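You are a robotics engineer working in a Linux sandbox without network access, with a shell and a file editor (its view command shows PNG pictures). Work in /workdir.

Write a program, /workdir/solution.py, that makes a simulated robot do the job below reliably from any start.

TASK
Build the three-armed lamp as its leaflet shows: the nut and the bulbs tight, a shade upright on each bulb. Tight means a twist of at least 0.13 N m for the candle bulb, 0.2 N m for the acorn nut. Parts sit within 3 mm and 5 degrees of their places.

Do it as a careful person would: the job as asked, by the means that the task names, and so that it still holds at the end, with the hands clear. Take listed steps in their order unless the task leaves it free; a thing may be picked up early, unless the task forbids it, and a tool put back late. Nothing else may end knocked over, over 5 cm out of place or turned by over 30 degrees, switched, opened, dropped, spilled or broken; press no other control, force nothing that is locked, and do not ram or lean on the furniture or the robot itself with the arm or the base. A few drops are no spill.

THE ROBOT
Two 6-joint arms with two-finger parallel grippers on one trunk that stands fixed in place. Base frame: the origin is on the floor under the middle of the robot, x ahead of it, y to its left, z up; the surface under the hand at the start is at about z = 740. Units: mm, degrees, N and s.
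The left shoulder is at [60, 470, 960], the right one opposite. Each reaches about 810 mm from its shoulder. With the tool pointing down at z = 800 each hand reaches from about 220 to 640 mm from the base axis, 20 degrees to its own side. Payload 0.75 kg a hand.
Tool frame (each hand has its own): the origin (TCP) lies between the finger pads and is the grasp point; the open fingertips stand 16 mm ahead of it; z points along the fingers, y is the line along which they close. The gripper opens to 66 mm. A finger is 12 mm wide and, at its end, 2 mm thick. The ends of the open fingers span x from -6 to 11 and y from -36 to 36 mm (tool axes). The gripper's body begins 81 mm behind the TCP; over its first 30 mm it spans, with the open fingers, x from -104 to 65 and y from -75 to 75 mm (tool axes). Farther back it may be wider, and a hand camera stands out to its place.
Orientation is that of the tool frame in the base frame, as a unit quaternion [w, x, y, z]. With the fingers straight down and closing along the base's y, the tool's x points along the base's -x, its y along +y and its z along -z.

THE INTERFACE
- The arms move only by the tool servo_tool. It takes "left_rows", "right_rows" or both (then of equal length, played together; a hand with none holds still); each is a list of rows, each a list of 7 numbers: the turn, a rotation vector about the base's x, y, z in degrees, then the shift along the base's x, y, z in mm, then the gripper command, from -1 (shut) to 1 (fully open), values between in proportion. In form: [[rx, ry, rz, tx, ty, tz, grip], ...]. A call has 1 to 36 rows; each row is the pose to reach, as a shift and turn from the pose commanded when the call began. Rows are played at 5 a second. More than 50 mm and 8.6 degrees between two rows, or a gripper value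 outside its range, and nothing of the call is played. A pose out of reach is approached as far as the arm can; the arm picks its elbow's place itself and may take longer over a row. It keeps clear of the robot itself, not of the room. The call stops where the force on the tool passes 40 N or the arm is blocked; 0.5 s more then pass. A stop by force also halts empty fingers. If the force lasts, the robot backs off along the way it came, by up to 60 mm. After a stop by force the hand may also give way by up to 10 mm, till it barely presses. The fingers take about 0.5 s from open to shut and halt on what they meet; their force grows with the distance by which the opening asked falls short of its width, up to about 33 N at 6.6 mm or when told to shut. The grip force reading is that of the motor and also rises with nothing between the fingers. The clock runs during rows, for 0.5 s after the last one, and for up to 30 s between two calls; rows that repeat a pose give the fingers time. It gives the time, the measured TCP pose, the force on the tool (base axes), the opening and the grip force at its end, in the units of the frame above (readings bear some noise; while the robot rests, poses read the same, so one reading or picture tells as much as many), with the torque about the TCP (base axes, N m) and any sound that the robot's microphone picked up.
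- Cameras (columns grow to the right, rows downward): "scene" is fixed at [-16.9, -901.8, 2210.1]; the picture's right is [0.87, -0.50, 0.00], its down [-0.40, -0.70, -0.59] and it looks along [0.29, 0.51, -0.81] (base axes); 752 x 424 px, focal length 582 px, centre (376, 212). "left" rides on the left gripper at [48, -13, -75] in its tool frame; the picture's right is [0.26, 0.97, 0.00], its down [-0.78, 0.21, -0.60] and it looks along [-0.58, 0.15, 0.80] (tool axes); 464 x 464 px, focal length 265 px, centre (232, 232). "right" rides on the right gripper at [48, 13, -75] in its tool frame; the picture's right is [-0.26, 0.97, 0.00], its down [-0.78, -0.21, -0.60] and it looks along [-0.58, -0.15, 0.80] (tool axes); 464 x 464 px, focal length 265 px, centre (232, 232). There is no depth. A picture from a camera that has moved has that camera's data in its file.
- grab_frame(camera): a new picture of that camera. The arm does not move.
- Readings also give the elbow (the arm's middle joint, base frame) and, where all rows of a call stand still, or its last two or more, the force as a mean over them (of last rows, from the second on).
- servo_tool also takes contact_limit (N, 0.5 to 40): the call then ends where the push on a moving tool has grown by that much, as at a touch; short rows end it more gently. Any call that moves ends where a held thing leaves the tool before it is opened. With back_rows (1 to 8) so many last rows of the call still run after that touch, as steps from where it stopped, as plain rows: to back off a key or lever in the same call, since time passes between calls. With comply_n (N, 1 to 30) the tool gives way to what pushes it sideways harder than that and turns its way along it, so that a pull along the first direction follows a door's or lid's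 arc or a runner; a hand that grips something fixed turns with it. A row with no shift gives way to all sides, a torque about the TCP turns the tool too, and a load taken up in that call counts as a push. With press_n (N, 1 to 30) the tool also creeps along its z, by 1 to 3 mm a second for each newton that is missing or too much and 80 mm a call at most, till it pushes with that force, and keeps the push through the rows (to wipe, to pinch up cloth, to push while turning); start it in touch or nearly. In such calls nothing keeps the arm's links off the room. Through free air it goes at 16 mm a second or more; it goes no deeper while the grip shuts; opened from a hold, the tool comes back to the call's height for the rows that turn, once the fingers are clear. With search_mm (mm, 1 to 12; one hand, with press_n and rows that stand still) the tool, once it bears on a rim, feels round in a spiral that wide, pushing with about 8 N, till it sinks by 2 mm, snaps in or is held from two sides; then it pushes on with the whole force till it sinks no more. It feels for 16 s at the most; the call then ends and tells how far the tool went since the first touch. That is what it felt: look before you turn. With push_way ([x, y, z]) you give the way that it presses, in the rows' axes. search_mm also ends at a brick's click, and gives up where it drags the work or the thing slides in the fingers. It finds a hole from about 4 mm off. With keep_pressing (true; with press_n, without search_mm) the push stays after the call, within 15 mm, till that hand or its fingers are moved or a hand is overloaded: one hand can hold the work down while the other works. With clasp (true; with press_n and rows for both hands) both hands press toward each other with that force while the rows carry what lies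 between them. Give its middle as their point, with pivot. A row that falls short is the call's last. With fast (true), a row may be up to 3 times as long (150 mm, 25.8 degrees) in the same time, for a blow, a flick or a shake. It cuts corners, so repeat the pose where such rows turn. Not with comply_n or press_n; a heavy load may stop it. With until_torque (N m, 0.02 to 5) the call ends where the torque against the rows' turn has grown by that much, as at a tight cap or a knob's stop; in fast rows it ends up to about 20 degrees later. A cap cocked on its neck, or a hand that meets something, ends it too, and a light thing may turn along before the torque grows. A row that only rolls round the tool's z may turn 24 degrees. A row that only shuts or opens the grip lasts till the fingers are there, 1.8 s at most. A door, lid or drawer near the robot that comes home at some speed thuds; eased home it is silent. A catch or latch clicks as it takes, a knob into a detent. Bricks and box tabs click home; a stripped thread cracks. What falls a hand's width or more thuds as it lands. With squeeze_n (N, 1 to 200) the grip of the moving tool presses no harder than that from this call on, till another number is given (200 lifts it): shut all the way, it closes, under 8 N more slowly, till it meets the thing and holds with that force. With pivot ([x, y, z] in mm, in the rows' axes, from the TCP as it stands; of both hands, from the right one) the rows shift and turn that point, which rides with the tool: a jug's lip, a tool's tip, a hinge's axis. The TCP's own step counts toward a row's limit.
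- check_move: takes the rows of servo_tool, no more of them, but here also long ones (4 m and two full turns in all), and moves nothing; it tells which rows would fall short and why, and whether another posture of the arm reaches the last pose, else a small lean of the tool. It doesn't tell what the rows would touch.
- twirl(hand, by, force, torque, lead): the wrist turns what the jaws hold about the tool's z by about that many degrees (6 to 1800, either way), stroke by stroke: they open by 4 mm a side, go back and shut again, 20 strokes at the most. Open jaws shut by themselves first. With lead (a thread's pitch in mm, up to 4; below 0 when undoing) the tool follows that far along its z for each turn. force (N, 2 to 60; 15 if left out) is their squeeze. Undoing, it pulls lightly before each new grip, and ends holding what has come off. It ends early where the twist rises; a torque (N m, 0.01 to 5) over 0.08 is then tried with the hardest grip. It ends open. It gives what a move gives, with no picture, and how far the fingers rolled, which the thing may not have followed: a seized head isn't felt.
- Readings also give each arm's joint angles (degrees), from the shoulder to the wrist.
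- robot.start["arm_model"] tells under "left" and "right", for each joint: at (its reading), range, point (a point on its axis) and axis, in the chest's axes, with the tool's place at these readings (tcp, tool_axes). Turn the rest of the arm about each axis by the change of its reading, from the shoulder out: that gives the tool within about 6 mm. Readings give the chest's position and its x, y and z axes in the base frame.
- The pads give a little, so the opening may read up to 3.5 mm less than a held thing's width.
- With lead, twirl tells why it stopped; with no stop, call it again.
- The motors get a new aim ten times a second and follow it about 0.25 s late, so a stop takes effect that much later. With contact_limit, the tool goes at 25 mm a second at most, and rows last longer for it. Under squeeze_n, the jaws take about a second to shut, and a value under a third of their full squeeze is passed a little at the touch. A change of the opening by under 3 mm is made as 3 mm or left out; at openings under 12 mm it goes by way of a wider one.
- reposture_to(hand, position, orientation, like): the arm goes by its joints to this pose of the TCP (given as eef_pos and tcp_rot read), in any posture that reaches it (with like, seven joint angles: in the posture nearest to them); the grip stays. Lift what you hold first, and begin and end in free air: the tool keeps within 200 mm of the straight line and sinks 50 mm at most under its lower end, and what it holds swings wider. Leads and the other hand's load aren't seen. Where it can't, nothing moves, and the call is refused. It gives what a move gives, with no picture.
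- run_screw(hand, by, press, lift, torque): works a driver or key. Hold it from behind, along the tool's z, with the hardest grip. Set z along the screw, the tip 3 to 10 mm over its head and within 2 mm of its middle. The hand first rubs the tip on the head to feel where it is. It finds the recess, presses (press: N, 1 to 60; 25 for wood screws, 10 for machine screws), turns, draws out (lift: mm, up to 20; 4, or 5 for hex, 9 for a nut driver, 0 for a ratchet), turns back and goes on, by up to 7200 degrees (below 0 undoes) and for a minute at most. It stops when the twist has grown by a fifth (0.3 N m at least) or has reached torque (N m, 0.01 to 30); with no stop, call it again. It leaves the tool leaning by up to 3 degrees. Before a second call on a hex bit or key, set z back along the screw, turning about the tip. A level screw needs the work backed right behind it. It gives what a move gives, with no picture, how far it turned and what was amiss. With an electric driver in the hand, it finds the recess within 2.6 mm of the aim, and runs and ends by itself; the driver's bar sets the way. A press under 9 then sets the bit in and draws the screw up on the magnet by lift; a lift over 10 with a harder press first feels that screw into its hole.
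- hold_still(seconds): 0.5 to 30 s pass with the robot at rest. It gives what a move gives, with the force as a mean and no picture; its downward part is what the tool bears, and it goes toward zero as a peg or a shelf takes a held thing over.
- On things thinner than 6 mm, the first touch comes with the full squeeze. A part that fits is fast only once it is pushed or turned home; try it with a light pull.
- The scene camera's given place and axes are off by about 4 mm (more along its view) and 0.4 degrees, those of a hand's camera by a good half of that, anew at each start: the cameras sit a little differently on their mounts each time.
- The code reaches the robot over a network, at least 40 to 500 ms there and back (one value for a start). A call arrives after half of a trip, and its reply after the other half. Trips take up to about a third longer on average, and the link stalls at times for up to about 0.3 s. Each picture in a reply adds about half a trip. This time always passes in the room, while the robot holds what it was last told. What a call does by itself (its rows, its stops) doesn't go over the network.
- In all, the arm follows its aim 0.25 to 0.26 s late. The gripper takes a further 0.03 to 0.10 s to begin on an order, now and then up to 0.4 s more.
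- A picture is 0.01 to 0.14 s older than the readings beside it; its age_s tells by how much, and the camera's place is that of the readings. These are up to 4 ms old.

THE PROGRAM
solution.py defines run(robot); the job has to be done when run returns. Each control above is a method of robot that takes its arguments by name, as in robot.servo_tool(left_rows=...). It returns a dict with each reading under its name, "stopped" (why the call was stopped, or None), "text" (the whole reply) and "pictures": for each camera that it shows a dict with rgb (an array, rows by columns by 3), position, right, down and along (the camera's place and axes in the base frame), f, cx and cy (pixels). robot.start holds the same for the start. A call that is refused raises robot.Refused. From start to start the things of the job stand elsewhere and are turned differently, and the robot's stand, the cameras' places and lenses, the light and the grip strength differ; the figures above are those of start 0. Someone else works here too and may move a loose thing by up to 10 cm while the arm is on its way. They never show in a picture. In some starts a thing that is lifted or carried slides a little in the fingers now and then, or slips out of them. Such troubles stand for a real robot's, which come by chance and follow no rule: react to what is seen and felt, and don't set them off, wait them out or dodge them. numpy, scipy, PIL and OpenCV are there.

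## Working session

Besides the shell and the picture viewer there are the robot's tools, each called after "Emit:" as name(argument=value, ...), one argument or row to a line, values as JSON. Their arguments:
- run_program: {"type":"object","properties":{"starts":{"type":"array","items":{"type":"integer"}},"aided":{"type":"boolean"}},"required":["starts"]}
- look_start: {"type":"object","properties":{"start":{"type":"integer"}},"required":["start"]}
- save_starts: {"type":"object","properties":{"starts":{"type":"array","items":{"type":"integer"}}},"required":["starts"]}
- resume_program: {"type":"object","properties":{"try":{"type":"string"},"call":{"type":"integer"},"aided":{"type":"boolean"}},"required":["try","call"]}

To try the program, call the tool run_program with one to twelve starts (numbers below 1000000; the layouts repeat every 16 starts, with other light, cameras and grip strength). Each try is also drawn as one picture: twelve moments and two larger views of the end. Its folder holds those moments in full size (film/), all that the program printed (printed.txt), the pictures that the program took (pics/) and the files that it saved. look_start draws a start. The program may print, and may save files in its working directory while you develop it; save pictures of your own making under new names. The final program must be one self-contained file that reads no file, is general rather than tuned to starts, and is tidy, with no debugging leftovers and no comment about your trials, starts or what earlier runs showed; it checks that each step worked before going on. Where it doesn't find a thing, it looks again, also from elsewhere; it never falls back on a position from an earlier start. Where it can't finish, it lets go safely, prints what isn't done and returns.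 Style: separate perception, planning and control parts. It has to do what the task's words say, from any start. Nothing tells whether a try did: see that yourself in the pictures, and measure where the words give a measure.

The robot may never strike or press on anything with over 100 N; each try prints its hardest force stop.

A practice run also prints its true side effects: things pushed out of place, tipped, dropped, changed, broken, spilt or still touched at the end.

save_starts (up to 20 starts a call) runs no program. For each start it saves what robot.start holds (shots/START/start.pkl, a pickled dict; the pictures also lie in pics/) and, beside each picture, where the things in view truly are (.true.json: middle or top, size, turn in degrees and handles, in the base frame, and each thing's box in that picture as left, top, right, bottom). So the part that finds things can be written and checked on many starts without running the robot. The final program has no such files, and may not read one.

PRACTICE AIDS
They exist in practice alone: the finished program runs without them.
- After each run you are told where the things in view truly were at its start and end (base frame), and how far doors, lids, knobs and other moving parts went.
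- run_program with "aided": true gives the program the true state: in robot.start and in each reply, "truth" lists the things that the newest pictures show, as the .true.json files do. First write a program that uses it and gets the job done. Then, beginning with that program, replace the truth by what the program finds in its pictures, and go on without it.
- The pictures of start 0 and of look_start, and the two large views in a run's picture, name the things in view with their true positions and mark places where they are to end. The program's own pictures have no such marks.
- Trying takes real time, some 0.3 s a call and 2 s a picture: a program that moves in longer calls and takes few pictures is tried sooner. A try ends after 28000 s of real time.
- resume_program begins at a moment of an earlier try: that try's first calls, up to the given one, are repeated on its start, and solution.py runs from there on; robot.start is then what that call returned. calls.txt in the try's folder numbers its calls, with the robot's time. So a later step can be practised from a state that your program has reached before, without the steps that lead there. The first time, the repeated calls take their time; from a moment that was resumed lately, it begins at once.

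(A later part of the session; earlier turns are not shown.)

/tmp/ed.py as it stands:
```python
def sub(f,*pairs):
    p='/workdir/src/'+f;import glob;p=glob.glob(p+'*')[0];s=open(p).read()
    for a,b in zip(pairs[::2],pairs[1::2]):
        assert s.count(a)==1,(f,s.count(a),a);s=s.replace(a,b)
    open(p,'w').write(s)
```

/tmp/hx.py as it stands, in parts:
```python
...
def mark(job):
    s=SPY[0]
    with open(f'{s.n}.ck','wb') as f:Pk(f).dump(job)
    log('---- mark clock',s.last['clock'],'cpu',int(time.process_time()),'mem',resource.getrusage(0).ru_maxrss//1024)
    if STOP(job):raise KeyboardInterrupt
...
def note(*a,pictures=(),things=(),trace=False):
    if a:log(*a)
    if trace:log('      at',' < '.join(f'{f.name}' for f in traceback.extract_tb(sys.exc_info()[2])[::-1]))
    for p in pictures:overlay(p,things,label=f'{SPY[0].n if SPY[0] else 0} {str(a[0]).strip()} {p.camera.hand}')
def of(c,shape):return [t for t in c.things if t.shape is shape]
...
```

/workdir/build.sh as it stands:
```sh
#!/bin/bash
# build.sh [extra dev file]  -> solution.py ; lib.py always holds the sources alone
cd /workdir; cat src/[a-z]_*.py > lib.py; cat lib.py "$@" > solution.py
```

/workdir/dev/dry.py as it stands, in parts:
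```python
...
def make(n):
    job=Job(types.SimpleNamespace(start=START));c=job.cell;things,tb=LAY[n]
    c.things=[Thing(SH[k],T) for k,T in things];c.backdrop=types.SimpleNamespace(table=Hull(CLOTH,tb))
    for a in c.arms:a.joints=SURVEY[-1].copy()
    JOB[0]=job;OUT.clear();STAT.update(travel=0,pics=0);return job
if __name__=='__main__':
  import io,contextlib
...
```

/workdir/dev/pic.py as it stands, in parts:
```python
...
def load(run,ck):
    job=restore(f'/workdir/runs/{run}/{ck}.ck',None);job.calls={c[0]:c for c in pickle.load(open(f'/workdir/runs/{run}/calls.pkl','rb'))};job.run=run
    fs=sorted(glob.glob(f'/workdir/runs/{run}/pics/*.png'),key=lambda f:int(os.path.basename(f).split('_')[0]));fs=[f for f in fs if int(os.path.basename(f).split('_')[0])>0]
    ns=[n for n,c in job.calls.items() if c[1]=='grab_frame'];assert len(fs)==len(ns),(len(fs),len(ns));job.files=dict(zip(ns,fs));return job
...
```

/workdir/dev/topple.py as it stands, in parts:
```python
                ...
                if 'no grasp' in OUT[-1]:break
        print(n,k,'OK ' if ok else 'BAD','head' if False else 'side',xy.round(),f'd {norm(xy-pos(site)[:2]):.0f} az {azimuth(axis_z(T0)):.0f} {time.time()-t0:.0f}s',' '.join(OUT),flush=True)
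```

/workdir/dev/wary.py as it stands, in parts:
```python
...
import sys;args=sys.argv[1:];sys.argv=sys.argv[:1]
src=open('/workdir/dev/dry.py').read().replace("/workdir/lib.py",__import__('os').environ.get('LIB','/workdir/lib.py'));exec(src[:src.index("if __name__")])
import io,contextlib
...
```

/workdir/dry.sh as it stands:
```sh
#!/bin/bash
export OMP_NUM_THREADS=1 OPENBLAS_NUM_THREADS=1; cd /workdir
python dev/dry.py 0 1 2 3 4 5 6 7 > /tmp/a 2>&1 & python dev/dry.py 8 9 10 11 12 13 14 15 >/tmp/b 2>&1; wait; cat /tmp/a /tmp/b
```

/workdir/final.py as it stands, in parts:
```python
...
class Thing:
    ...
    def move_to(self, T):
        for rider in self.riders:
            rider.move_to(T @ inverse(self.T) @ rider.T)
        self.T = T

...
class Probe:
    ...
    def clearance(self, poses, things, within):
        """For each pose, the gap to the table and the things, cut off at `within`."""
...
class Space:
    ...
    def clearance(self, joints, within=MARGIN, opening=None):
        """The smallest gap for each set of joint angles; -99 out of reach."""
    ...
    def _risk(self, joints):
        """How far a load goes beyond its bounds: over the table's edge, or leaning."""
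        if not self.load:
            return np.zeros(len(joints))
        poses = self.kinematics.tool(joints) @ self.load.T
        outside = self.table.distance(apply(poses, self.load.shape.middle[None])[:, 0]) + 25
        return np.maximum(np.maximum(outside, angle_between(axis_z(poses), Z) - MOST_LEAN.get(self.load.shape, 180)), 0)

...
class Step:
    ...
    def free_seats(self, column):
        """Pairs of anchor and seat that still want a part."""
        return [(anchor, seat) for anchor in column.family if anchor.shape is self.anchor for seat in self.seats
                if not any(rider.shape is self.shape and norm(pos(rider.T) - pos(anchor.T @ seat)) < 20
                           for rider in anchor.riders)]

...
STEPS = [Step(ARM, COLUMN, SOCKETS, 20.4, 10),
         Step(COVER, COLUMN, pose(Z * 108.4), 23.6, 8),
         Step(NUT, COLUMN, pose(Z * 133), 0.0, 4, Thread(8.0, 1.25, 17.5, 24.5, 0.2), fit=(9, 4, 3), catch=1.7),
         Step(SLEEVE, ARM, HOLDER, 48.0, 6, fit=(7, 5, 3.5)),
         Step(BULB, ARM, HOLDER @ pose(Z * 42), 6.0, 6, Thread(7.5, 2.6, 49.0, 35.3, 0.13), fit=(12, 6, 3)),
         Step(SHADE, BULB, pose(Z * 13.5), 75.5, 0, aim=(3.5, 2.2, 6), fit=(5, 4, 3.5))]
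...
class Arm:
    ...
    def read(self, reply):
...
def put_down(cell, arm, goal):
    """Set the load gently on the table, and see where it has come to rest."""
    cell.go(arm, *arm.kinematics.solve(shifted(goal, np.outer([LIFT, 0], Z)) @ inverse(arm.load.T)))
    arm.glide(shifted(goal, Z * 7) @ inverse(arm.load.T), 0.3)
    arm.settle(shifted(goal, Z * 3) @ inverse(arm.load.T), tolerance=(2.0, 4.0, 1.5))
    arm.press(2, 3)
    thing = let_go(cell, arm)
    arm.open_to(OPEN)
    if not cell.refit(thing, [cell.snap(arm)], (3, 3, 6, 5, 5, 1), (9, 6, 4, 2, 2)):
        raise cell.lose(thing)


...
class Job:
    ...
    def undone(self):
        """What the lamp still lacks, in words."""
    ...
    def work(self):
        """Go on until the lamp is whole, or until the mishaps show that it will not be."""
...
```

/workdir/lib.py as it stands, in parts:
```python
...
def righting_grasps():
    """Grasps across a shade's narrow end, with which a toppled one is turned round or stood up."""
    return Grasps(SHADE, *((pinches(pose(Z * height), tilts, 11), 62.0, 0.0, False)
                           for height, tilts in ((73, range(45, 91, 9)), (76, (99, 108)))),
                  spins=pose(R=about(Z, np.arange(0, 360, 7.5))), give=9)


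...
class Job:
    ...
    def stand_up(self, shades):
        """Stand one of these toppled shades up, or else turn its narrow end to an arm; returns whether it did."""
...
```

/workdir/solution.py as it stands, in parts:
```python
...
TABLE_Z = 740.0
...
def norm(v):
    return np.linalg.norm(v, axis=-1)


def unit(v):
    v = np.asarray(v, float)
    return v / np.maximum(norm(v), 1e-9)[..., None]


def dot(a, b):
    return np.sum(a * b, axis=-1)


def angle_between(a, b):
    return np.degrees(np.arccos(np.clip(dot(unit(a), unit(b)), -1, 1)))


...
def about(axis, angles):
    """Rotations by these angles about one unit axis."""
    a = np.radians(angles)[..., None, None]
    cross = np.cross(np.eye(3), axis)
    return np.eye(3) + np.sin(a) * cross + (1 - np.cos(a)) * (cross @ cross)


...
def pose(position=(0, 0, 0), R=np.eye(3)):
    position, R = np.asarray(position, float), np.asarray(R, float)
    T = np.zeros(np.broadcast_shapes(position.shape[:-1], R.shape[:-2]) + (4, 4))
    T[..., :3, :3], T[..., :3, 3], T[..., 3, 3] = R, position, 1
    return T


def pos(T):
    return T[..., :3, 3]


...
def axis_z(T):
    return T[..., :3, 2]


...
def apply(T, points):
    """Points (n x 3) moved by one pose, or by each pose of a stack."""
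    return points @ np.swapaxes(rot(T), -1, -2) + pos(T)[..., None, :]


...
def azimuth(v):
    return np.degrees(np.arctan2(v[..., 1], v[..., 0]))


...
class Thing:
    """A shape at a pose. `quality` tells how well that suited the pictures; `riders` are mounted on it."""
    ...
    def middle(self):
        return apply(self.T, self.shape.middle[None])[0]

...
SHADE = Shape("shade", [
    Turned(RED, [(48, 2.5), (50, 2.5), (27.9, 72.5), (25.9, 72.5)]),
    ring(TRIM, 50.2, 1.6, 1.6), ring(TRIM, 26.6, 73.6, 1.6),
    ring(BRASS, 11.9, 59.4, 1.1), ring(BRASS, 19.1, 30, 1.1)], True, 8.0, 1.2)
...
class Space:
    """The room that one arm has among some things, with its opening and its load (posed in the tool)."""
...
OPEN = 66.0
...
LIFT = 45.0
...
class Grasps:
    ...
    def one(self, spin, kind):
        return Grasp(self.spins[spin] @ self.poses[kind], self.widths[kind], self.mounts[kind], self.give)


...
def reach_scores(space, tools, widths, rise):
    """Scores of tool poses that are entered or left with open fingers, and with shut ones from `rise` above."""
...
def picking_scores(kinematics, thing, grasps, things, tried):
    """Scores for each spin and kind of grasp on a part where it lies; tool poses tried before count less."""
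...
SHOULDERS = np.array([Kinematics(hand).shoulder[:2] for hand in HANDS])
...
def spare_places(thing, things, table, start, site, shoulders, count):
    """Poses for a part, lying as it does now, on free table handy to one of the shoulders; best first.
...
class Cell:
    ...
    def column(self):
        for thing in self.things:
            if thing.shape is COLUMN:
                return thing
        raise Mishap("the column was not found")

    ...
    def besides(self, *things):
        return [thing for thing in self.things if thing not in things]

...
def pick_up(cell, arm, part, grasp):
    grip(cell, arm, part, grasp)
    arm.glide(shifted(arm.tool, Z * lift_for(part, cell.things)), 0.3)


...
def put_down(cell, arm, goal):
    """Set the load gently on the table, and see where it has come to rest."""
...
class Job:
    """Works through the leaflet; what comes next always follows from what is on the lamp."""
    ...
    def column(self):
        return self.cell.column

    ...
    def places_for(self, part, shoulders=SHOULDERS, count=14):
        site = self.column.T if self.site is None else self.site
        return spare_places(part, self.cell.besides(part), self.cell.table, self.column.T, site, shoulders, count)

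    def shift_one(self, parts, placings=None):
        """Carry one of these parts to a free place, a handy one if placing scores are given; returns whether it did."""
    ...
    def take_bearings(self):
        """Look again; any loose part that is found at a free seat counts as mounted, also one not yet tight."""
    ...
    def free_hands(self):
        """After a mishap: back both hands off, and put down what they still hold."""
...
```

```bash
cd /workdir; timeout 575 ./dry.sh | cut -c1-240
```

```text
0 78s 47 m 166 pics buLv coRv nuR~(-5)v HL[350  10] arL arL arLv arL> coR nuR slL slR slR buL buL buL shR shR shR  
1 56s 53 m 175 pics coLv nuL~v HR[360  30] HL[360  30] arL arL arL(-6)> coL nuL slR slR slR buL buL buL(-4) shR shR shL shR  
2 70s 50 m 168 pics shRv HR[330 -40] HR[330 -40] HR[330 -40] arL arL arL(-5)> coL nuR slR slR slR buL buL buL shR shR shR  
3 49s 52 m 175 pics arLv arLv HL[360  20] HR[360  20] arL arL arL> coR nuL slR slR slR buL buL buL shR shR shL shR  
4 86s 50 m 168 pics coLv nuRv buL~v HL[320  30] arL arL> arL(-4)> coL nuR slR slR slR buL buL buL shR shR shR  
5 47s 45 m 167 pics HL[350  30] arL arL arL coR nuR slR slR slL buL buL buL(-3)> shR shR shL shR  
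6 57s 51 m 175 pics slLv nuLv HL[370  90] HL[370  90] arL arL arL(-5)> coL nuL slR slL slL buL buL buL shR shR(-4) shL shR  
7 67s 66 m 202 pics buLv arLv coLv HL[360  80] HL[360  80] HL[360  80] HL[360  80] arL arL(-6)> arL(-12)>> coL nuR slR slR slR buL buL buL shR shL shR shL shR  
8 54s 44 m 158 pics nuRv buR~(-7)v HR[320  80] arL arL arL coR nuR slR slR slR buL buR buL shR shR(-4) shR  
9 69s 57 m 176 pics arRv buLv coRv HL[330 -10] HR[330 -10] HR[330 -10] arR arL(-4)> arL(-7)> coR nuL slL slR slR buL buL buL shR shR shR  
10 91s 70 m 186 pics buLv nuLv HL[370 190] arL(-13)>> arL(-13)>> arL(-14)>> coL nuL slL slR slL buL buL buL shL shRv shL shRv shL  
11 62s 56 m 179 pics slRv coLv HR[370  20] arL arL> arL(-7)> coL nuR slR slR slR buL buL buL(-4)> shR shR shL shR  
12 54s 43 m 156 pics slLv HR[320 -30] arL arL arL coR nuL slL slR slR buL buL buL shR shR shR  
13 60s 53 m 170 pics slLv buRv nuRv buL~(-11)v HR[370 -30] arL arL> arL(-4)> coL nuR slR slR slL buL buL buR shR shR shR  
14 67s 51 m 168 pics buLv buRv coRv HR[330 -20] arL arL> arL(-4)> coR nuR slR slR slR buR buL buL shR shR shR  
15 82s 70 m 204 pics arLv slRv coLv HL[360  80] nuL~(-9)v arL(-4)> arL(-12)>> arL(-13)>> coL nuL slR slR slR buL buL buL(-3)> shR shL shR(-3) shL shR  
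```

```bash
cd /workdir; cat > dev/x_right.py <<'E'


# ---------------- experiment: lay a shade on its side facing away, then stand it up
def shades(c):note('shades',[(t.middle.round().tolist(),round(float(angle_between(axis_z(t.T),Z))),round(float(azimuth(axis_z(t.T))))) for t in of(c,SHADE)])
def _work(job):
    c=job.cell;job.take_bearings();job.upset=False;shades(c);mark(job)
    shade=min(of(c,SHADE),key=lambda t:t.middle[0])
    arm=min(c.arms,key=lambda a:norm(a.kinematics.shoulder-shade.middle));sh=[arm.kinematics.shoulder[:2]]
    lying=Thing(SHADE,pose(shade.middle,about(Y,107.3))@pose(-SHADE.middle));lying.T[2,3]+=TABLE_Z-apply(lying.T,SHADE.points)[:,2].min()
    places=spare_places(lying,c.besides(shade),c.table,c.column.T,c.column.T,sh,14)
    places=(places[:,None]@pose(R=about(Z,np.arange(0,360,7.5)))).reshape(-1,4,4)
    g=righting_grasps();sc=picking_scores(arm.kinematics,shade,g,c.besides(shade),[])
    grasp=g.one(*np.unravel_index(sc.argmax(),sc.shape))
    places=places[np.abs((places@grasp.T)[:,2,1])<0.1]
    tot=reach_scores(Space(arm.kinematics,c.besides(shade),OPEN),places@grasp.T,60,LIFT);place=places[tot.argmax()]
    def away(t):
        p=job.places_for(t);h=SHOULDERS[(pos(p)[:,1]<0).astype(int)]-pos(p)[:,:2]
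        return p[dot(axis_z(p)[:,:2],unit(h))<-0.8]
    def attempt(f):
        try:r=f()
        except Mishap as m:note('MISHAP',m,trace=True);r=True
        job.free_hands();job.take_bearings();shades(c);mark(job);return r
    attempt(lambda:(pick_up(c,arm,shade,grasp),put_down(c,arm,place)))
    attempt(lambda:job.shift_one(list(filter(is_toppled,c.things)),away))
    for _ in range(4):
        if not any(map(is_toppled,c.things)) or not attempt(lambda:job.stand_up(list(filter(is_toppled,c.things)))):break
Job.work=_work
E
cat dev/h.py dev/x_right.py > /tmp/hx.py; ./build.sh /tmp/hx.py; python -m py_compile solution.py
```

```text
(no output)
```

Emit:
run_program(
  starts=[16,23,24],
)

```text
start 16: the program ran to its end; ended at 337 s after 140 calls; force stops 0; side effects: none; picture: runs/039_start16/film.png
truly, at the start (base frame, mm): lamp column middle [606.0, 124.0, 807.0], turned -113.0 degrees; lamp arm middle [530.0, 464.0, 783.0], turned -55.0 degrees; candle sleeve middle [296.0, 211.0, 764.0], turned -42.0 degrees; small red shade middle [623.0, -115.0, 778.0], turned -82.0 degrees; lamp arm middle [576.0, 317.0, 805.0], turned 88.0 degrees; candle sleeve middle [456.0, -384.0, 764.0], turned 7.0 degrees; small red shade middle [629.0, -294.0, 778.0], turned 100.0 degrees; lamp arm middle [685.0, 353.0, 764.0], turned -56.0 degrees; candle sleeve middle [497.0, -339.0, 764.0], turned -107.0 degrees; small red shade middle [494.0, -183.0, 778.0], turned -180.0 degrees; column cover middle [392.0, -29.0, 748.0], turned -32.0 degrees; candle bulb middle [382.0, 61.0, 757.0], turned -60.0 degrees; candle bulb middle [293.0, 332.0, 757.0], turned -178.0 degrees; candle bulb middle [359.0, 187.0, 757.0], turned -37.0 degrees;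 acorn nut middle [577.0, -14.0, 753.0], turned 85.0 degrees; sleeve board middle [370.0, -185.0, 753.0], turned -90.0 degrees
truly, at the end (base frame, mm): lamp column middle [606.0, 124.0, 807.0], turned -113.0 degrees; lamp arm middle [530.0, 464.0, 783.0], turned -55.0 degrees; candle sleeve middle [296.0, 211.0, 764.0], turned -42.0 degrees; small red shade middle [623.0, -115.0, 778.0], turned -82.0 degrees; lamp arm middle [576.0, 317.0, 805.0], turned 88.0 degrees; candle sleeve middle [456.0, -384.0, 764.0], turned 7.0 degrees; small red shade middle [629.0, -294.0, 778.0], turned 100.0 degrees; lamp arm middle [685.0, 353.0, 764.0], turned -56.0 degrees; candle sleeve middle [497.0, -339.0, 764.0], turned -107.0 degrees; small red shade middle [423.0, -483.0, 778.0], turned -8.0 degrees; column cover middle [392.0, -29.0, 748.0], turned -32.0 degrees; candle bulb middle [382.0, 61.0, 757.0], turned -60.0 degrees; candle bulb middle [293.0, 332.0, 757.0], turned -178.0 degrees; candle bulb middle [359.0, 187.0, 757.0], turned -37.0 degrees; acorn nut middle [577.0, -14.0, 753.0], turned 85.0 degrees; bulb rack middle [385.0, 340.0, 751.0], turned -90.0 degrees
Not done: 3 x arm, 1 x cover, 1 x nut, 3 x sleeve, 3 x bulb, 3 x shade

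start 23: the program ran to its end; ended at 304 s after 117 calls; force stops 1, the hardest at 40 N; side effects: none; picture: runs/039_start23/film.png
truly, at the start (base frame, mm): lamp column middle [611.0, 57.0, 807.0], turned -88.0 degrees; lamp arm middle [317.0, 470.0, 783.0], turned 80.0 degrees; candle sleeve middle [314.0, -197.0, 764.0], turned -29.0 degrees; small red shade middle [613.0, -195.0, 778.0], turned -100.0 degrees; lamp arm middle [477.0, 148.0, 758.0], turned 0.0 degrees; candle sleeve middle [354.0, -54.0, 764.0], turned 130.0 degrees; small red shade middle [606.0, -375.0, 778.0], turned -167.0 degrees; lamp arm middle [719.0, 385.0, 756.0], turned 134.0 degrees; candle sleeve middle [419.0, -138.0, 776.0], turned -50.0 degrees; small red shade middle [418.0, -382.0, 778.0], turned -15.0 degrees; column cover middle [473.0, 166.0, 748.0], turned -123.0 degrees; candle bulb middle [635.0, 438.0, 757.0], turned -139.0 degrees; candle bulb middle [502.0, 477.0, 757.0], turned -166.0 degrees; candle bulb middle [429.0, 42.0, 757.0], turned -111.0 degrees; acorn nut middle [493.0, -127.0, 753.0], turned -97.0 degrees; bulb rack middle [385.0, 340.0, 751.0], turned -90.0 degrees
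truly, at the end (base frame, mm): lamp column middle [611.0, 57.0, 807.0], turned -88.0 degrees; lamp arm middle [317.0, 470.0, 783.0], turned 80.0 degrees; candle sleeve middle [314.0, -197.0, 764.0], turned -29.0 degrees; small red shade middle [613.0, -195.0, 778.0], turned -100.0 degrees; lamp arm middle [477.0, 148.0, 758.0], turned 0.0 degrees; candle sleeve middle [354.0, -54.0, 764.0], turned 130.0 degrees; small red shade middle [606.0, -375.0, 778.0], turned -167.0 degrees; lamp arm middle [719.0, 385.0, 756.0], turned 134.0 degrees; candle sleeve middle [419.0, -138.0, 776.0], turned -50.0 degrees; small red shade middle [460.0, -481.0, 778.0], turned -70.0 degrees; column cover middle [473.0, 166.0, 748.0], turned -123.0 degrees; candle bulb middle [635.0, 438.0, 757.0], turned -139.0 degrees; candle bulb middle [502.0, 477.0, 757.0], turned -166.0 degrees; candle bulb middle [429.0, 42.0, 757.0], turned -111.0 degrees; acorn nut middle [493.0, -127.0, 753.0], turned -97.0 degrees; bulb rack middle [385.0, 340.0, 751.0], turned -90.0 degrees
Not done: 3 x arm, 1 x cover, 1 x nut, 3 x sleeve, 3 x bulb, 3 x shade

start 24: the program ran to its end; ended at 337 s after 133 calls; force stops 0; side effects: none; picture: runs/039_start24/film.png
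truly, at the start (base frame, mm): lamp column middle [487.0, 8.0, 807.0], turned -95.0 degrees; lamp arm middle [444.0, 269.0, 805.0], turned 90.0 degrees; candle sleeve middle [533.0, -288.0, 764.0], turned -101.0 degrees; small red shade middle [573.0, -167.0, 778.0], turned 64.0 degrees; lamp arm middle [510.0, 269.0, 805.0], turned 90.0 degrees; candle sleeve middle [313.0, -81.0, 764.0], turned 45.0 degrees; small red shade middle [538.0, -428.0, 778.0], turned 93.0 degrees; lamp arm middle [512.0, 136.0, 783.0], turned -14.0 degrees; candle sleeve middle [367.0, -382.0, 764.0], turned 70.0 degrees; small red shade middle [431.0, -292.0, 778.0], turned -92.0 degrees; column cover middle [454.0, -133.0, 748.0], turned -178.0 degrees; candle bulb middle [409.0, 415.0, 757.0], turned 35.0 degrees; candle bulb middle [570.0, 411.0, 757.0], turned -34.0 degrees; candle bulb middle [635.0, -3.0, 757.0], turned 174.0 degrees; acorn nut middle [343.0, -18.0, 753.0], turned -97.0 degrees; sleeve board middle [320.0, -235.0, 753.0], turned -90.0 degrees
truly, at the end (base frame, mm): lamp column middle [487.0, 8.0, 807.0], turned -95.0 degrees; lamp arm middle [444.0, 269.0, 805.0], turned 90.0 degrees; candle sleeve middle [533.0, -288.0, 764.0], turned -101.0 degrees; small red shade middle [573.0, -167.0, 778.0], turned 64.0 degrees; lamp arm middle [510.0, 269.0, 805.0], turned 90.0 degrees; candle sleeve middle [313.0, -81.0, 764.0], turned 45.0 degrees; small red shade middle [538.0, -428.0, 778.0], turned 93.0 degrees; lamp arm middle [512.0, 136.0, 783.0], turned -14.0 degrees; candle sleeve middle [367.0, -382.0, 764.0], turned 70.0 degrees; small red shade middle [515.0, -553.0, 778.0], turned 132.0 degrees; column cover middle [454.0, -133.0, 748.0], turned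 -178.0 degrees; candle bulb middle [409.0, 415.0, 757.0], turned 35.0 degrees; candle bulb middle [570.0, 411.0, 757.0], turned -34.0 degrees; candle bulb middle [635.0, -3.0, 757.0], turned 174.0 degrees; acorn nut middle [343.0, -18.0, 753.0], turned -97.0 degrees; bulb rack middle [335.0, 290.0, 751.0], turned -90.0 degrees
Not done: 3 x arm, 1 x cover, 1 x nut, 3 x sleeve, 3 x bulb, 3 x shade
```

```bash
cd /workdir; cp final.py solution.py; for d in runs/039_*; do echo == $d; grep -vE "stock|recheck|look at|calibration|mark" $d/log.txt | cut -c1-200; done
```

```text
== runs/039_start16
 [ 0.1  0.1 -0.2  0.8  1.   2.6 -0.1 -0.   0.1  0.7 -1.   2. ]]
  34 shades [([618.0, -110.0, 778.0], 0, -177), ([490.0, -179.0, 779.0], 0, -138), ([626.0, -289.0, 778.0], 0, -142)]
  36 refit shade [-0.27 -0.13 -0.    0.3   0.06 -0.24] [0.63] [413] q 0.59
  40    around 0.61 [-0.08 -0.11  0.03  0.38  0.74  0.73]
  41    shut [ 0.13 -0.24  0.04  1.27  1.24  0.63] width 62.0 61.6
  49 refit shade [ 0.78 -0.93  3.87 -9.05 -7.1  -0.18] [0.58] [405] q 0.53
  59 shades [([618.0, -110.0, 778.0], 0, -177), ([626.0, -289.0, 779.0], 1, -145), ([394.0, -486.0, 779.0], 107, -40)]
  59 fetch shade [ 394.03 -485.91  779.14] right scores [8.] width 62.0 lean 1.73 shift to [ 524.12 -463.36  789.91]
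  61 refit shade [ 0.36  0.44 -0.03  0.23  0.3   1.07] [0.6] [139] q 0.59
  66    around 0.51 [ 0.31 -0.12  0.23  0.21  0.68  0.61]
  67    shut [ 0.14 -0.03  0.01 -0.22 -0.33  0.31] width 62.0 60.1
  74 refit shade [-0.8   1.17 -2.21 -1.07  2.84  1.02] [0.69] [149] q 0.68
  84 shades [([618.0, -110.0, 778.0], 0, -177), ([626.0, -289.0, 778.0], 0, 131), ([559.0, -459.0, 779.0], 107, 4)]
  84 fetch shade [ 559.35 -458.83  778.61] right scores [7.9] width 62.0 lean 9.96 shift to [ 595.97 -457.8   789.4 ]
  86 refit shade [-0.05  0.85  0.    0.27 -0.04  1.17] [0.64] [161] q 0.64
  91    around 0.21 [ 0.15 -0.1  -0.    0.08  0.29  0.22]
  92    shut [ 0.21 -0.06 -0.27  0.19  0.31  1.63] width 62.0 60.7
 101 refit shade [-0.64  1.8   1.83  2.46  2.95  0.55] [0.66] [124] q 0.65
 111 shades [([618.0, -110.0, 778.0], 0, -177), ([626.0, -289.0, 778.0], 0, 131), ([561.0, -459.0, 779.0], 106, -176)]
 111 fetch shade [ 560.95 -458.72  778.51] right scores [2.25] width 62.0 lean 19.37 shift to [ 419.99 -479.99  739.89]
 114 refit shade [-0.4   0.93  1.15  0.55  0.7  -0.44] [0.59] [138] q 0.59
 118    around 0.73 [ 0.08 -0.03  0.07 -0.99 -0.25 -0.19]
 119    shut [ 0.13 -0.24  0.03  0.12 -1.85  0.01] width 62.0 62.0
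 128 refit shade [ 3.68  0.29  0.01 -0.74  3.31 -1.  ] [0.64] [145] q 0.64
 138 shades [([618.0, -110.0, 778.0], 0, -177), ([626.0, -289.0, 778.0], 0, 131), ([420.0, -480.0, 778.0], 0, -81)]
 140 END clock 336.5 cpu 46
== runs/039_start23
 [-0.6  0.  -0.1  2.6  0.1 -0.9  0.1 -0.1  0.   1.3 -0.4 -1.6]]
  34 shades [([606.0, -371.0, 779.0], 0, 143), ([417.0, -379.0, 779.0], 0, 177), ([612.0, -191.0, 778.0], 0, -172)]
  36 refit shade [ 0.19  0.52  0.   -0.34  0.14 -0.39] [0.72] [397] q 0.69
  39    around 0.54 [-0.01  0.36 -0.03 -0.35  0.01 -0.64]
  40    shut [-0.07 -0.05 -0.01 -0.43  0.63 -0.05] width 62.0 61.9
  49 refit shade [-1.1  -0.9   2.87 -8.61 -0.71 -1.77] [0.6] [403] q 0.54
  59 shades [([606.0, -371.0, 777.0], 0, 86), ([612.0, -191.0, 778.0], 0, -172), ([372.0, -376.0, 779.0], 106, -86)]
  59 fetch shade [ 372.47 -376.28  778.53] right scores [7.99] width 62.0 lean 2.25 shift to [ 403.95 -342.24  788.45]
  61 refit shade [ 0.38  0.15 -0.45  0.74 -0.76  0.79] [0.6] [185] q 0.58
  64    around 0.82 [ 0.26  0.18 -0.23  0.33  0.29  0.99]
  65    shut [ 0.09 -0.07 -0.09 -0.18 -0.18 -0.02] width 62.0 60.1
  73       call {} | stopped in row 1 (right hand): the force on the tool passed its limit at 40 N (the readings are from after the stop); the commanded pose is now the measured one [] | right joints 
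  79 refit shade [ 0.9   0.21  3.21 -3.26 -1.22  0.25] [0.14] [248] q 0.11
  79 MISHAP the shade is not where it should be
  79       at put_down < shift_one < <lambda> < attempt
  89 shades [([606.0, -370.0, 778.0], 1, -77), ([613.0, -190.0, 777.0], 1, 83), ([434.0, -348.0, 779.0], 107, 9)]
  89 fetch shade [ 433.62 -348.13  778.72] right scores [2.49] width 62.0 lean 17.06 shift to [ 460.   -480.02  739.89]
  91 refit shade [ 0.74 -1.81  1.47 -0.07 -1.2  -1.11] [0.67] [133] q 0.64
  94    around 0.66 [ 0.14  0.11 -0.11 -0.66 -0.64 -0.51]
  95    shut [ 0.02 -0.06 -0.05 -0.19 -0.27 -0.63] width 62.0 61.2
 105 refit shade [-1.34 -0.66 -0.    0.29 -0.66 -0.85] [0.54] [150] q 0.52
 115 shades [([606.0, -371.0, 779.0], 1, -138), ([613.0, -190.0, 777.0], 1, 83), ([460.0, -478.0, 778.0], 0, -168)]
 117 END clock 303.7 cpu 43
== runs/039_start24
 [-0.   0.1 -0.3 -1.2  0.8 -0.7  0.   0.   0.  -1.7 -1.6 -0.7]]
  34 shades [([537.0, -432.0, 778.0], 1, -103), ([432.0, -296.0, 778.0], 0, 164), ([574.0, -171.0, 778.0], 0, 177)]
  36 refit shade [ 0.47  1.35  0.   -1.01  0.2  -0.13] [0.69] [403] q 0.66
  39    around 0.28 [-0.04  0.04 -0.03  0.37  0.12 -0.09]
  40    shut [-0.01  0.03  0.06  0.08  0.61  0.31] width 62.0 61.7
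  49 refit shade [-0.61  0.03 -1.44  3.44  1.32 -1.17] [0.63] [444] q 0.56
  59 shades [([537.0, -432.0, 778.0], 1, 146), ([574.0, -171.0, 778.0], 0, 177), ([344.0, -478.0, 779.0], 107, -46)]
  59 fetch shade [ 343.59 -478.08  778.76] right scores [7.99] width 62.0 lean 2.9 shift to [ 363.99 -519.18  788.23]
  61 refit shade [ 0.74  0.72 -0.02  0.24 -0.06  1.39] [0.55] [165] q 0.54
  64    around 0.44 [ 0.06  0.19  0.04 -0.56 -0.26  0.13]
  65    shut [-0.1   0.31 -0.08 -1.33 -0.86 -0.27] width 62.0 59.2
  73 refit shade [-0.13  2.1  -0.63 -0.8   1.53  3.22] [0.68] [144] q 0.68
  83 shades [([537.0, -432.0, 779.0], 1, 174), ([574.0, -171.0, 778.0], 0, 177), ([400.0, -519.0, 779.0], 107, -2)]
  83 fetch shade [ 399.77 -519.05  779.01] right scores [-0.48] width 62.0 lean 21.51 shift to [ 659.99 -520.01  739.89]
  85 refit shade [ 0.2  -0.05  0.69 -0.01 -0.8  -0.33] [0.69] [145] q 0.67
  88    around 0.33 [ 0.13  0.35 -0.04 -0.42 -0.2   0.19]
  89    shut [ 0.1   0.37 -0.01 -0.52 -0.21  0.1 ] width 62.0 62.8
  90       call {} | stopped in row 7 (right hand): the held thing left the tool; the commanded pose is now the measured one [] | right joints allow a turn about the tool's z of: [180.0, -160.0] / sto
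  90 MISHAP the right arm was stopped: stopped in row 7 (right hand): the held thing left the tool; the commanded pose is now the measured one
  90       at glide < pick_up < shift_one < stand_up < <lambda> < attempt
 103 shades [([537.0, -432.0, 778.0], 0, 16), ([574.0, -171.0, 778.0], 0, 177), ([410.0, -512.0, 779.0], 107, -8)]
 103 fetch shade [ 410.24 -511.53  778.76] right scores [-0.04] width 62.0 lean 21.52 shift to [ 520.   -560.02  739.89]
 105 refit shade [ 0.15 -2.33  1.64 -0.41 -1.47 -0.97] [0.68] [132] q 0.68
 108    around 0.42 [ 0.27  0.04  0.08  0.36  0.46 -0.15]
 109    shut [ 0.18  0.04  0.21 -0.23 -0.14 -1.36] width 62.0 60.7
 121 refit shade [ 0.64 -3.06 -0.    0.05  5.16  0.39] [0.69] [163] q 0.69
 131 shades [([537.0, -433.0, 779.0], 1, -106), ([574.0, -171.0, 778.0], 0, 177), ([513.0, -556.0, 778.0], 0, -164)]
 133 END clock 337.3 cpu 48
```

```bash
cd /workdir; python - <<'E'
import pickle,numpy as np
np.set_printoptions(precision=1,suppress=True,linewidth=220)
C=pickle.load(open('runs/039_start23/calls.pkl','rb'))
for n,k,kw,o in C:
    if 63<=n<=79:
        r=kw.get('right_rows')
        print(n,k,o.get('clock'),None if r is None else (len(r),r[-1]),{a:b for a,b in kw.items() if 'rows' not in a and a not in('position','orientation','like')},'\n     ',o.get('right_eef_pos'),o.get('right_joint angles'),'F',o.get('right_contact_force'),'w',o.get('right_grip_width'),o.get('stopped'))
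E
ls runs/039_start23/pics | head -80 | tr '\n' ' '
```

```text
63 servo_tool 173.5 (6, array([  0.3,   0.2,  -0.4,  -0.2,  -1.1, -23.2,   1. ], dtype=float32)) {} 
      [375.5, -417.4, 782.1] [11.4, 17.4, 0.0, 128.0, -5.4, 33.9, 101.7] F [0.7, 0.0, 1.9] w 65.9 None
64 servo_tool 174.5 (1, array([ 0.1, -0.2,  0.6, -0.3,  0.2, -2.1,  1. ], dtype=float32)) {} 
      [375.4, -416.9, 780.7] [11.2, 17.6, 0.0, 128.1, -4.9, 33.5, 101.1] F [0.1, 0.3, 1.2] w 65.9 None
65 servo_tool 177.0 (6, array([ 0.,  0.,  0.,  0.,  0.,  0., -1.], dtype=float32)) {'squeeze_n': 10} 
      [374.9, -417.3, 779.7] [11.3, 17.6, 0.0, 128.4, -5.3, 33.0, 101.4] F [0.0, 0.8, 4.2] w 60.1 None
66 servo_tool 180.3 (12, array([-0.2, -1.7, -0.5,  6.2, -0.9, 98.8, -1. ], dtype=float32)) {} 
      [374.8, -420.6, 869.4] [11.0, 4.0, 0.0, 124.4, -4.2, 50.7, 99.7] F [0.1, 1.1, -2.8] w 59.0 None
67 servo_tool 186.2 (25, array([ -3.9,   2.1,  90.7, 103.3,  84.4, -47.9,  -1. ], dtype=float32)) {} 
      [479.7, -338.0, 824.8] [18.0, 27.0, 0.0, 99.0, -1.5, 51.8, 14.6] F [-4.9, -1.4, 0.0] w 59.0 None
68 servo_tool 189.0 (7, array([ -0.2,   0.9,  -0.2,  -3.1,  -7.1, -43.2,  -1. ], dtype=float32)) {} 
      [483.8, -339.7, 792.6] [17.6, 30.7, 0.0, 99.9, -1.6, 46.2, 14.4] F [-2.0, -0.4, 11.4] w 58.7 None
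69 servo_tool 190.1 (1, array([ -0.2,   1. ,   0.7,  -4.8,   3.4, -10.1,  -1. ], dtype=float32)) {} 
      [487.2, -339.3, 791.8] [17.6, 30.9, 0.0, 99.8, -1.7, 45.2, 14.2] F [1.6, -1.2, 17.7] w 58.7 None
70 servo_tool 191.2 (1, array([-0.3,  1.9, -0.1, -7.6, -0.1, -9.2, -1. ], dtype=float32)) {} 
      [488.4, -339.0, 791.0] [17.5, 31.3, 0.0, 99.4, -1.7, 45.4, 14.0] F [4.9, -0.9, 23.2] w 58.7 None
71 servo_tool 192.3 (1, array([ -0.6,   2.3,  -0.4, -12.9,  -2.3, -10.6,  -1. ], dtype=float32)) {} 
      [488.4, -339.2, 790.7] [17.4, 31.3, 0.0, 99.4, -1.4, 45.4, 14.1] F [9.5, -0.3, 27.6] w 58.7 None
72 servo_tool 193.3 (1, array([-0.5,  1.6,  0.2, -8.4, -0.8, -7.5, -1. ], dtype=float32)) {} 
      [488.1, -339.3, 790.1] [17.4, 31.3, 0.0, 99.5, -1.3, 45.4, 14.2] F [12.6, 0.2, 34.3] w 58.7 None
73 servo_tool 194.6 (1, array([-0.6,  1.5,  0.5, -8.1, -1.1, -6.8, -1. ], dtype=float32)) {} 
      [487.2, -339.3, 789.7] [17.5, 31.3, 0.0, 99.5, -1.5, 45.4, 14.4] F [-0.7, -0.1, 1.3] w 59.0 stopped in row 1 (right hand): the force on the tool passed its limit at 40 N (the readings are from after the stop); the commanded pose is now the measured one
74 servo_tool 195.7 (1, array([ -0.6,   2.3,   0.7, -11.4,   0.3, -12.9,  -1. ], dtype=float32)) {} 
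      [487.2, -339.3, 789.7] [17.4, 31.3, 0.0, 99.5, -1.3, 45.4, 13.8] F [3.1, -0.6, 8.0] w 59.0 None
75 servo_tool 196.8 (1, array([-0.7,  1.3, -0.1, -6.8, -0.9, -7.2, -1. ], dtype=float32)) {} 
      [487.2, -339.3, 789.6] [17.5, 31.3, 0.0, 99.6, -1.5, 45.4, 14.2] F [5.7, -0.2, 15.8] w 59.0 None
76 servo_tool 198.3 (3, array([ 0.,  0.,  0.,  0.,  0.,  0., -1.], dtype=float32)) {'press_n': 2, 'push_way': [0, 0, -1]} 
      [482.1, -339.7, 790.7] [17.7, 31.1, 0.0, 99.7, -1.5, 46.8, 14.2] F [6.3, 1.3, 8.0] w 59.0 None
77 servo_tool 199.8 (2, array([0., 0., 0., 0., 0., 0., 1.], dtype=float32)) {} 
      [473.4, -341.2, 785.6] [17.9, 31.2, 0.0, 100.6, -1.7, 47.3, 14.6] F [0.4, -0.1, 0.3] w 65.9 None
78 servo_tool 202.0 (7, array([ 0.4, -2.1, -0.8,  7.5, -3.7, 69.1,  1. ], dtype=float32)) {} 
      [473.6, -344.3, 839.7] [17.5, 24.9, 0.0, 99.0, -1.5, 55.4, 14.4] F [0.8, -0.3, -2.8] w 65.9 None
79 grab_frame None None {'camera': 'right'} 
      None None F None w None None
000_left.json 000_left.png 000_right.json 000_right.png 000_scene.json 000_scene.png 003_left.json 003_left.png 007_right.json 007_right.png 010_left.json 010_left.png 012_right.json 012_right.png 015_left.json 015_left.png 017_right.json 017_right.png 020_left.json 020_left.png 022_right.json 022_right.png 025_left.json 025_left.png 027_right.json 027_right.png 030_left.json 030_left.png 032_right.json 032_right.png 036_left.json 036_left.png 039_right.json 039_right.png 041_left.json 041_left.png 044_right.json 044_right.png 047_right.json 047_right.png 063_right.json 063_right.png 069_right.json 069_right.png 071_right.json 071_right.png 074_right.json 074_right.png 076_right.json 076_right.png 079_right.json 079_right.png 100_right.json 100_right.png 104_right.json 104_right.png 107_right.json 107_right.png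 109_right.json 109_right.png 112_right.json 112_right.png 114_right.json 114_right.png 130_right.json 130_right.png 135_right.json 135_right.png 137_right.json 137_right.png 140_right.json 140_right.png 142_right.json 142_right.png 
```

```bash
cd /workdir; python - <<'E'
import pickle,glob,numpy as np
np.set_printoptions(precision=1,suppress=True,linewidth=220)
for f in sorted(glob.glob('runs/03[2489]_*/calls.pkl')):
    C=pickle.load(open(f,'rb'));out=[]
    for i,(n,k,kw,o) in enumerate(C):
        if kw.get('press_n')==2:
            h='left' if 'left_rows' in kw else 'right';j=i-1
            while len(C[j][2].get(h+'_rows',[0]*9))<=3:j-=1
            out.append(f"{i-1-j}:"+'/'.join(f"{C[m][3][h+'_contact_force'][2]:.0f}" for m in range(j,i+1))+f" dz{o[h+'_eef_pos'][2]-C[i-1][3][h+'_eef_pos'][2]:.0f}")
    print(f.split('/')[1],' | '.join(out))
E
```

```text
034_start225 1:-0/-0/4 dz-1 | 2:2/0/1/4 dz-1
034_start226 1:1/5/4 dz-0
034_start227 1:1/1/3 dz-1 | 3:0/0/-4/-3/-3 dz0
034_start229 2:2/2/1/4 dz-2
034_start230 1:1/1/5 dz-2 | 1:0/0/4 dz-2
034_start232 1:1/1/1 dz-2 | 1:3/2/4 dz-4 | 1:0/2/4 dz-2
038_start12 1:2/2/5 dz-2 | 1:3/3/4 dz-1
038_start3 1:3/3/6 dz-1 | 1:2/2/5 dz-1
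039_start16 1:2/3/5 dz-2 | 0:1/3 dz-3 | 1:1/2/2 dz-3 | 1:3/3/2 dz-2
039_start23 1:2/2/2 dz-2 | 7:11/18/23/28/34/1/8/16/8 dz1 | 2:4/3/4/6 dz-1
039_start24 1:2/2/5 dz-1 | 1:1/1/3 dz-2 | 4:4/9/11/16/15/7 dz0
```

```bash
cd /workdir; python - <<'E'
exec(open('/tmp/ed.py').read())
sub('r_',"tolerance=(2.0, 4.0, 1.5))","tolerance=(2.0, 4.0, 1.5), tries=2)")
E
./build.sh dev/h.py; cp final.py solution.py
cat > dev/behind.py <<'E'
import sys;args=sys.argv[1:];sys.argv=sys.argv[:1]
src=open('/workdir/dev/dry.py').read();exec(src[:src.index("if __name__")])
_p=Space.path
def path(s,a,b):
    r=_p(s,a,b)
    if r is None and s.load:OUT.append(f'<gaps {s.clearance(np.array([a,b]))} risk {s._risk(np.array([a,b]))} {a} {b}>')
    return r
Space.path=path
for n in map(int,args):
    rng=np.random.default_rng(n)
    job=make(10);c=job.cell;c.wary=False;job.upset=False;col=c.column;fixed=c.besides(col,*job.loose)
    col.move_to(pose([375,197,740]+rng.normal(size=3)*[5,5,0],about(Z,66+rng.normal()*4)));c.things=fixed+[col];job.site=col.T
    for step in STEPS:
        for j,(anchor,seat) in enumerate(step.free_seats(col)):
            if step.shape is not SHADE:
                p=Thing(step.shape,anchor.T@seat@pose(-Z*(step.thread.length if step.thread else 0)));anchor.riders.append(p);c.things.append(p);job.tight.append(p)
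    for xy in ((623,-99),(637,-282),(479,-88)):c.things.append(Thing(SHADE,pose([*(xy+rng.normal(size=2)*6),740],about(Z,rng.uniform(0,360)))))
    t0=time.time()
    import io,contextlib
    with contextlib.redirect_stdout(io.StringIO()):job.work()
    print(n,f'{time.time()-t0:.0f}s',' '.join(OUT),job.undone() or '',flush=True)
E
export OMP_NUM_THREADS=1 OPENBLAS_NUM_THREADS=1; (timeout 560 python dev/behind.py $(seq 0 11) > /tmp/a 2>&1 &  timeout 560 python dev/behind.py $(seq 12 23) > /tmp/b 2>&1; wait; cat /tmp/a /tmp/b) | cut -c1-420
```

```text
0 22s shL [gap -1.8 in pick_up] shRv shL shRv shL 
1 27s shL shRv shL shRv shL 
2 5s shL shR(-6) shL shR 
3 22s shL shRv shL shR 
4 25s shL shRv shL shRv shL 
5 30s shL shRv shL shRv shL 
6 31s shL shRv shL shRv shL 
7 27s shL shRv shL shRv shL 
8 25s shL shRv shL shRv shL(-4) 
9 27s shL shRv shL shRv shL 
10 28s shL shRv shL shRv shL 
11 32s shL shRv shL shR 
12 20s shL [gap -1.5 in pick_up] shRv shL shRv shL 
13 9s shL shR(-6) shL shRv shR 
14 6s shL shR(-4) shL shR 
15 29s shL shRv shL shRv shL(-3) 
16 20s shL [gap -1.6 in go_round] [gap -4.2 in pick_up] shRv shL shRv shL 
17 25s shL shRv shL shRv shL 
18 164s shL shRv shL <gaps [15.6 22. ] risk [0. 0.] [ 59.3  61.   32.9 -29.4  69.7  91.5] [ 34.6  26.5  57.  -26.8 117.6 152. ]> <gaps [15.6 22. ] risk [0. 0.] [ 59.3  61.   32.9 -29.4  69.7  91.5] [ 34.6  26.5  57.  -26.8 117.6 152. ]> [no way was found for the left arm] <gaps [15.6 22. ] risk [0. 0.] [ 59.3  61.   32.9 -29.4  69.7  91.5] [ -4.   51.4  51.6 -32.7  84.2 132.3]> <gaps [15.6 22. ] risk [0. 0.] [ 59.3  
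19 28s shL [gap -0.3 in pick_up] shRv shL shRv shL [gap 0.0 in pick_up] 
20 37s shL shRv shL shRv shL 
21 29s shL shRv shL shRv shL 
22 62s shL shR(-5) shRv shRv shRv [no grasp was found for the shade] [no grasp was found for the shade] [no grasp was found for the shade] [no grasp was found for the shade] [no grasp was found for the shade] [no grasp was found for the shade] [no grasp was found for the shade] [no grasp was found for the shade] [no grasp was found for the shade] ['1 x shade']
23 30s shL shRv shL [gap -0.7 in pick_up] shRv shL 
```

```bash
cd /workdir; export OMP_NUM_THREADS=1 OPENBLAS_NUM_THREADS=1; sed -i 's/contextlib.redirect_stdout(io.StringIO())/contextlib.redirect_stdout(sys.stdout if V else io.StringIO())/' dev/behind.py; sed -i 's/^    t0=time.time()/    t0=time.time();log("lamp",pos(col.T),[b.middle for b in col.family if b.shape is BULB])/' dev/behind.py; (V=1 timeout 300 python dev/behind.py 18 > /tmp/a 2>&1 &  V=1 timeout 300 python dev/behind.py 22 > /tmp/b 2>&1; wait; head -12 /tmp/a; head -12 /tmp/b) | cut -c1-250
```

```text
lamp [372.8 191.3 740. ] [array([425.2, 288.1, 921.5]), array([262.9, 188.3, 921.5]), array([430.4,  97.6, 921.5])]
fetch shade [473.5 -81.6 777.6] left scores [-inf -inf  1.8] width 6.5 lean 33.0 tilt 33.0 [ 1.3 -inf]
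fetch shade [635.1 -93.5 777.6] right scores [ 1.7 -inf] width 6.5 lean 33.0 shift to [460.  -20.  739.9]
fetch shade [460.  -20.  777.5] left scores [-inf  1.6] width 6.5 lean 33.0 tilt 33.0 [ 1.3 -inf]
Trying again: no way was found for the left arm
MISHAP no way was found for the left arm
      at go < line_up < mount < fit_one < add_part < next_move < work
Trying again: no way was found for the left arm
MISHAP no way was found for the left arm
      at go < put_down < put_down < unload < free_hands < work
Trying again: no way was found for the left arm
MISHAP no way was found for the left arm
lamp [368. 191. 740.] [array([417.1, 289.4, 921.5]), array([258.2, 184.2, 921.5]), array([428.7,  99.3, 921.5])]
fetch shade [481.8 -80.7 777.6] left scores [-inf -inf  1.6] width 6.5 lean 33.0 tilt 33.0 [ 1.3 -inf]
fetch shade [ 644.6 -284.1  777.6] right scores [-5.5 -4.8] width 6.5 lean 46.5 tilt 46.5 [ 1.3 -4.4]
fetch shade [ 631.7 -108.6  777.6] right scores [5.9] width 6.5 lean 33.0 shift to [ 480.  -240.   739.9]
fetch shade [ 480.  -240.   777.5] right scores [7.7] width 6.5 lean 17.5 shift to [ 480.  -240.   739.9]
fetch shade [ 480.  -240.   777.5] right scores [7.7] width 6.5 lean 17.5 shift to [ 480.  -240.   739.9]
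Trying again: no grasp was found for the shade
MISHAP no grasp was found for the shade
      at add_part < next_move < work
Trying again: no grasp was found for the shade
MISHAP no grasp was found for the shade
      at add_part < next_move < work
```

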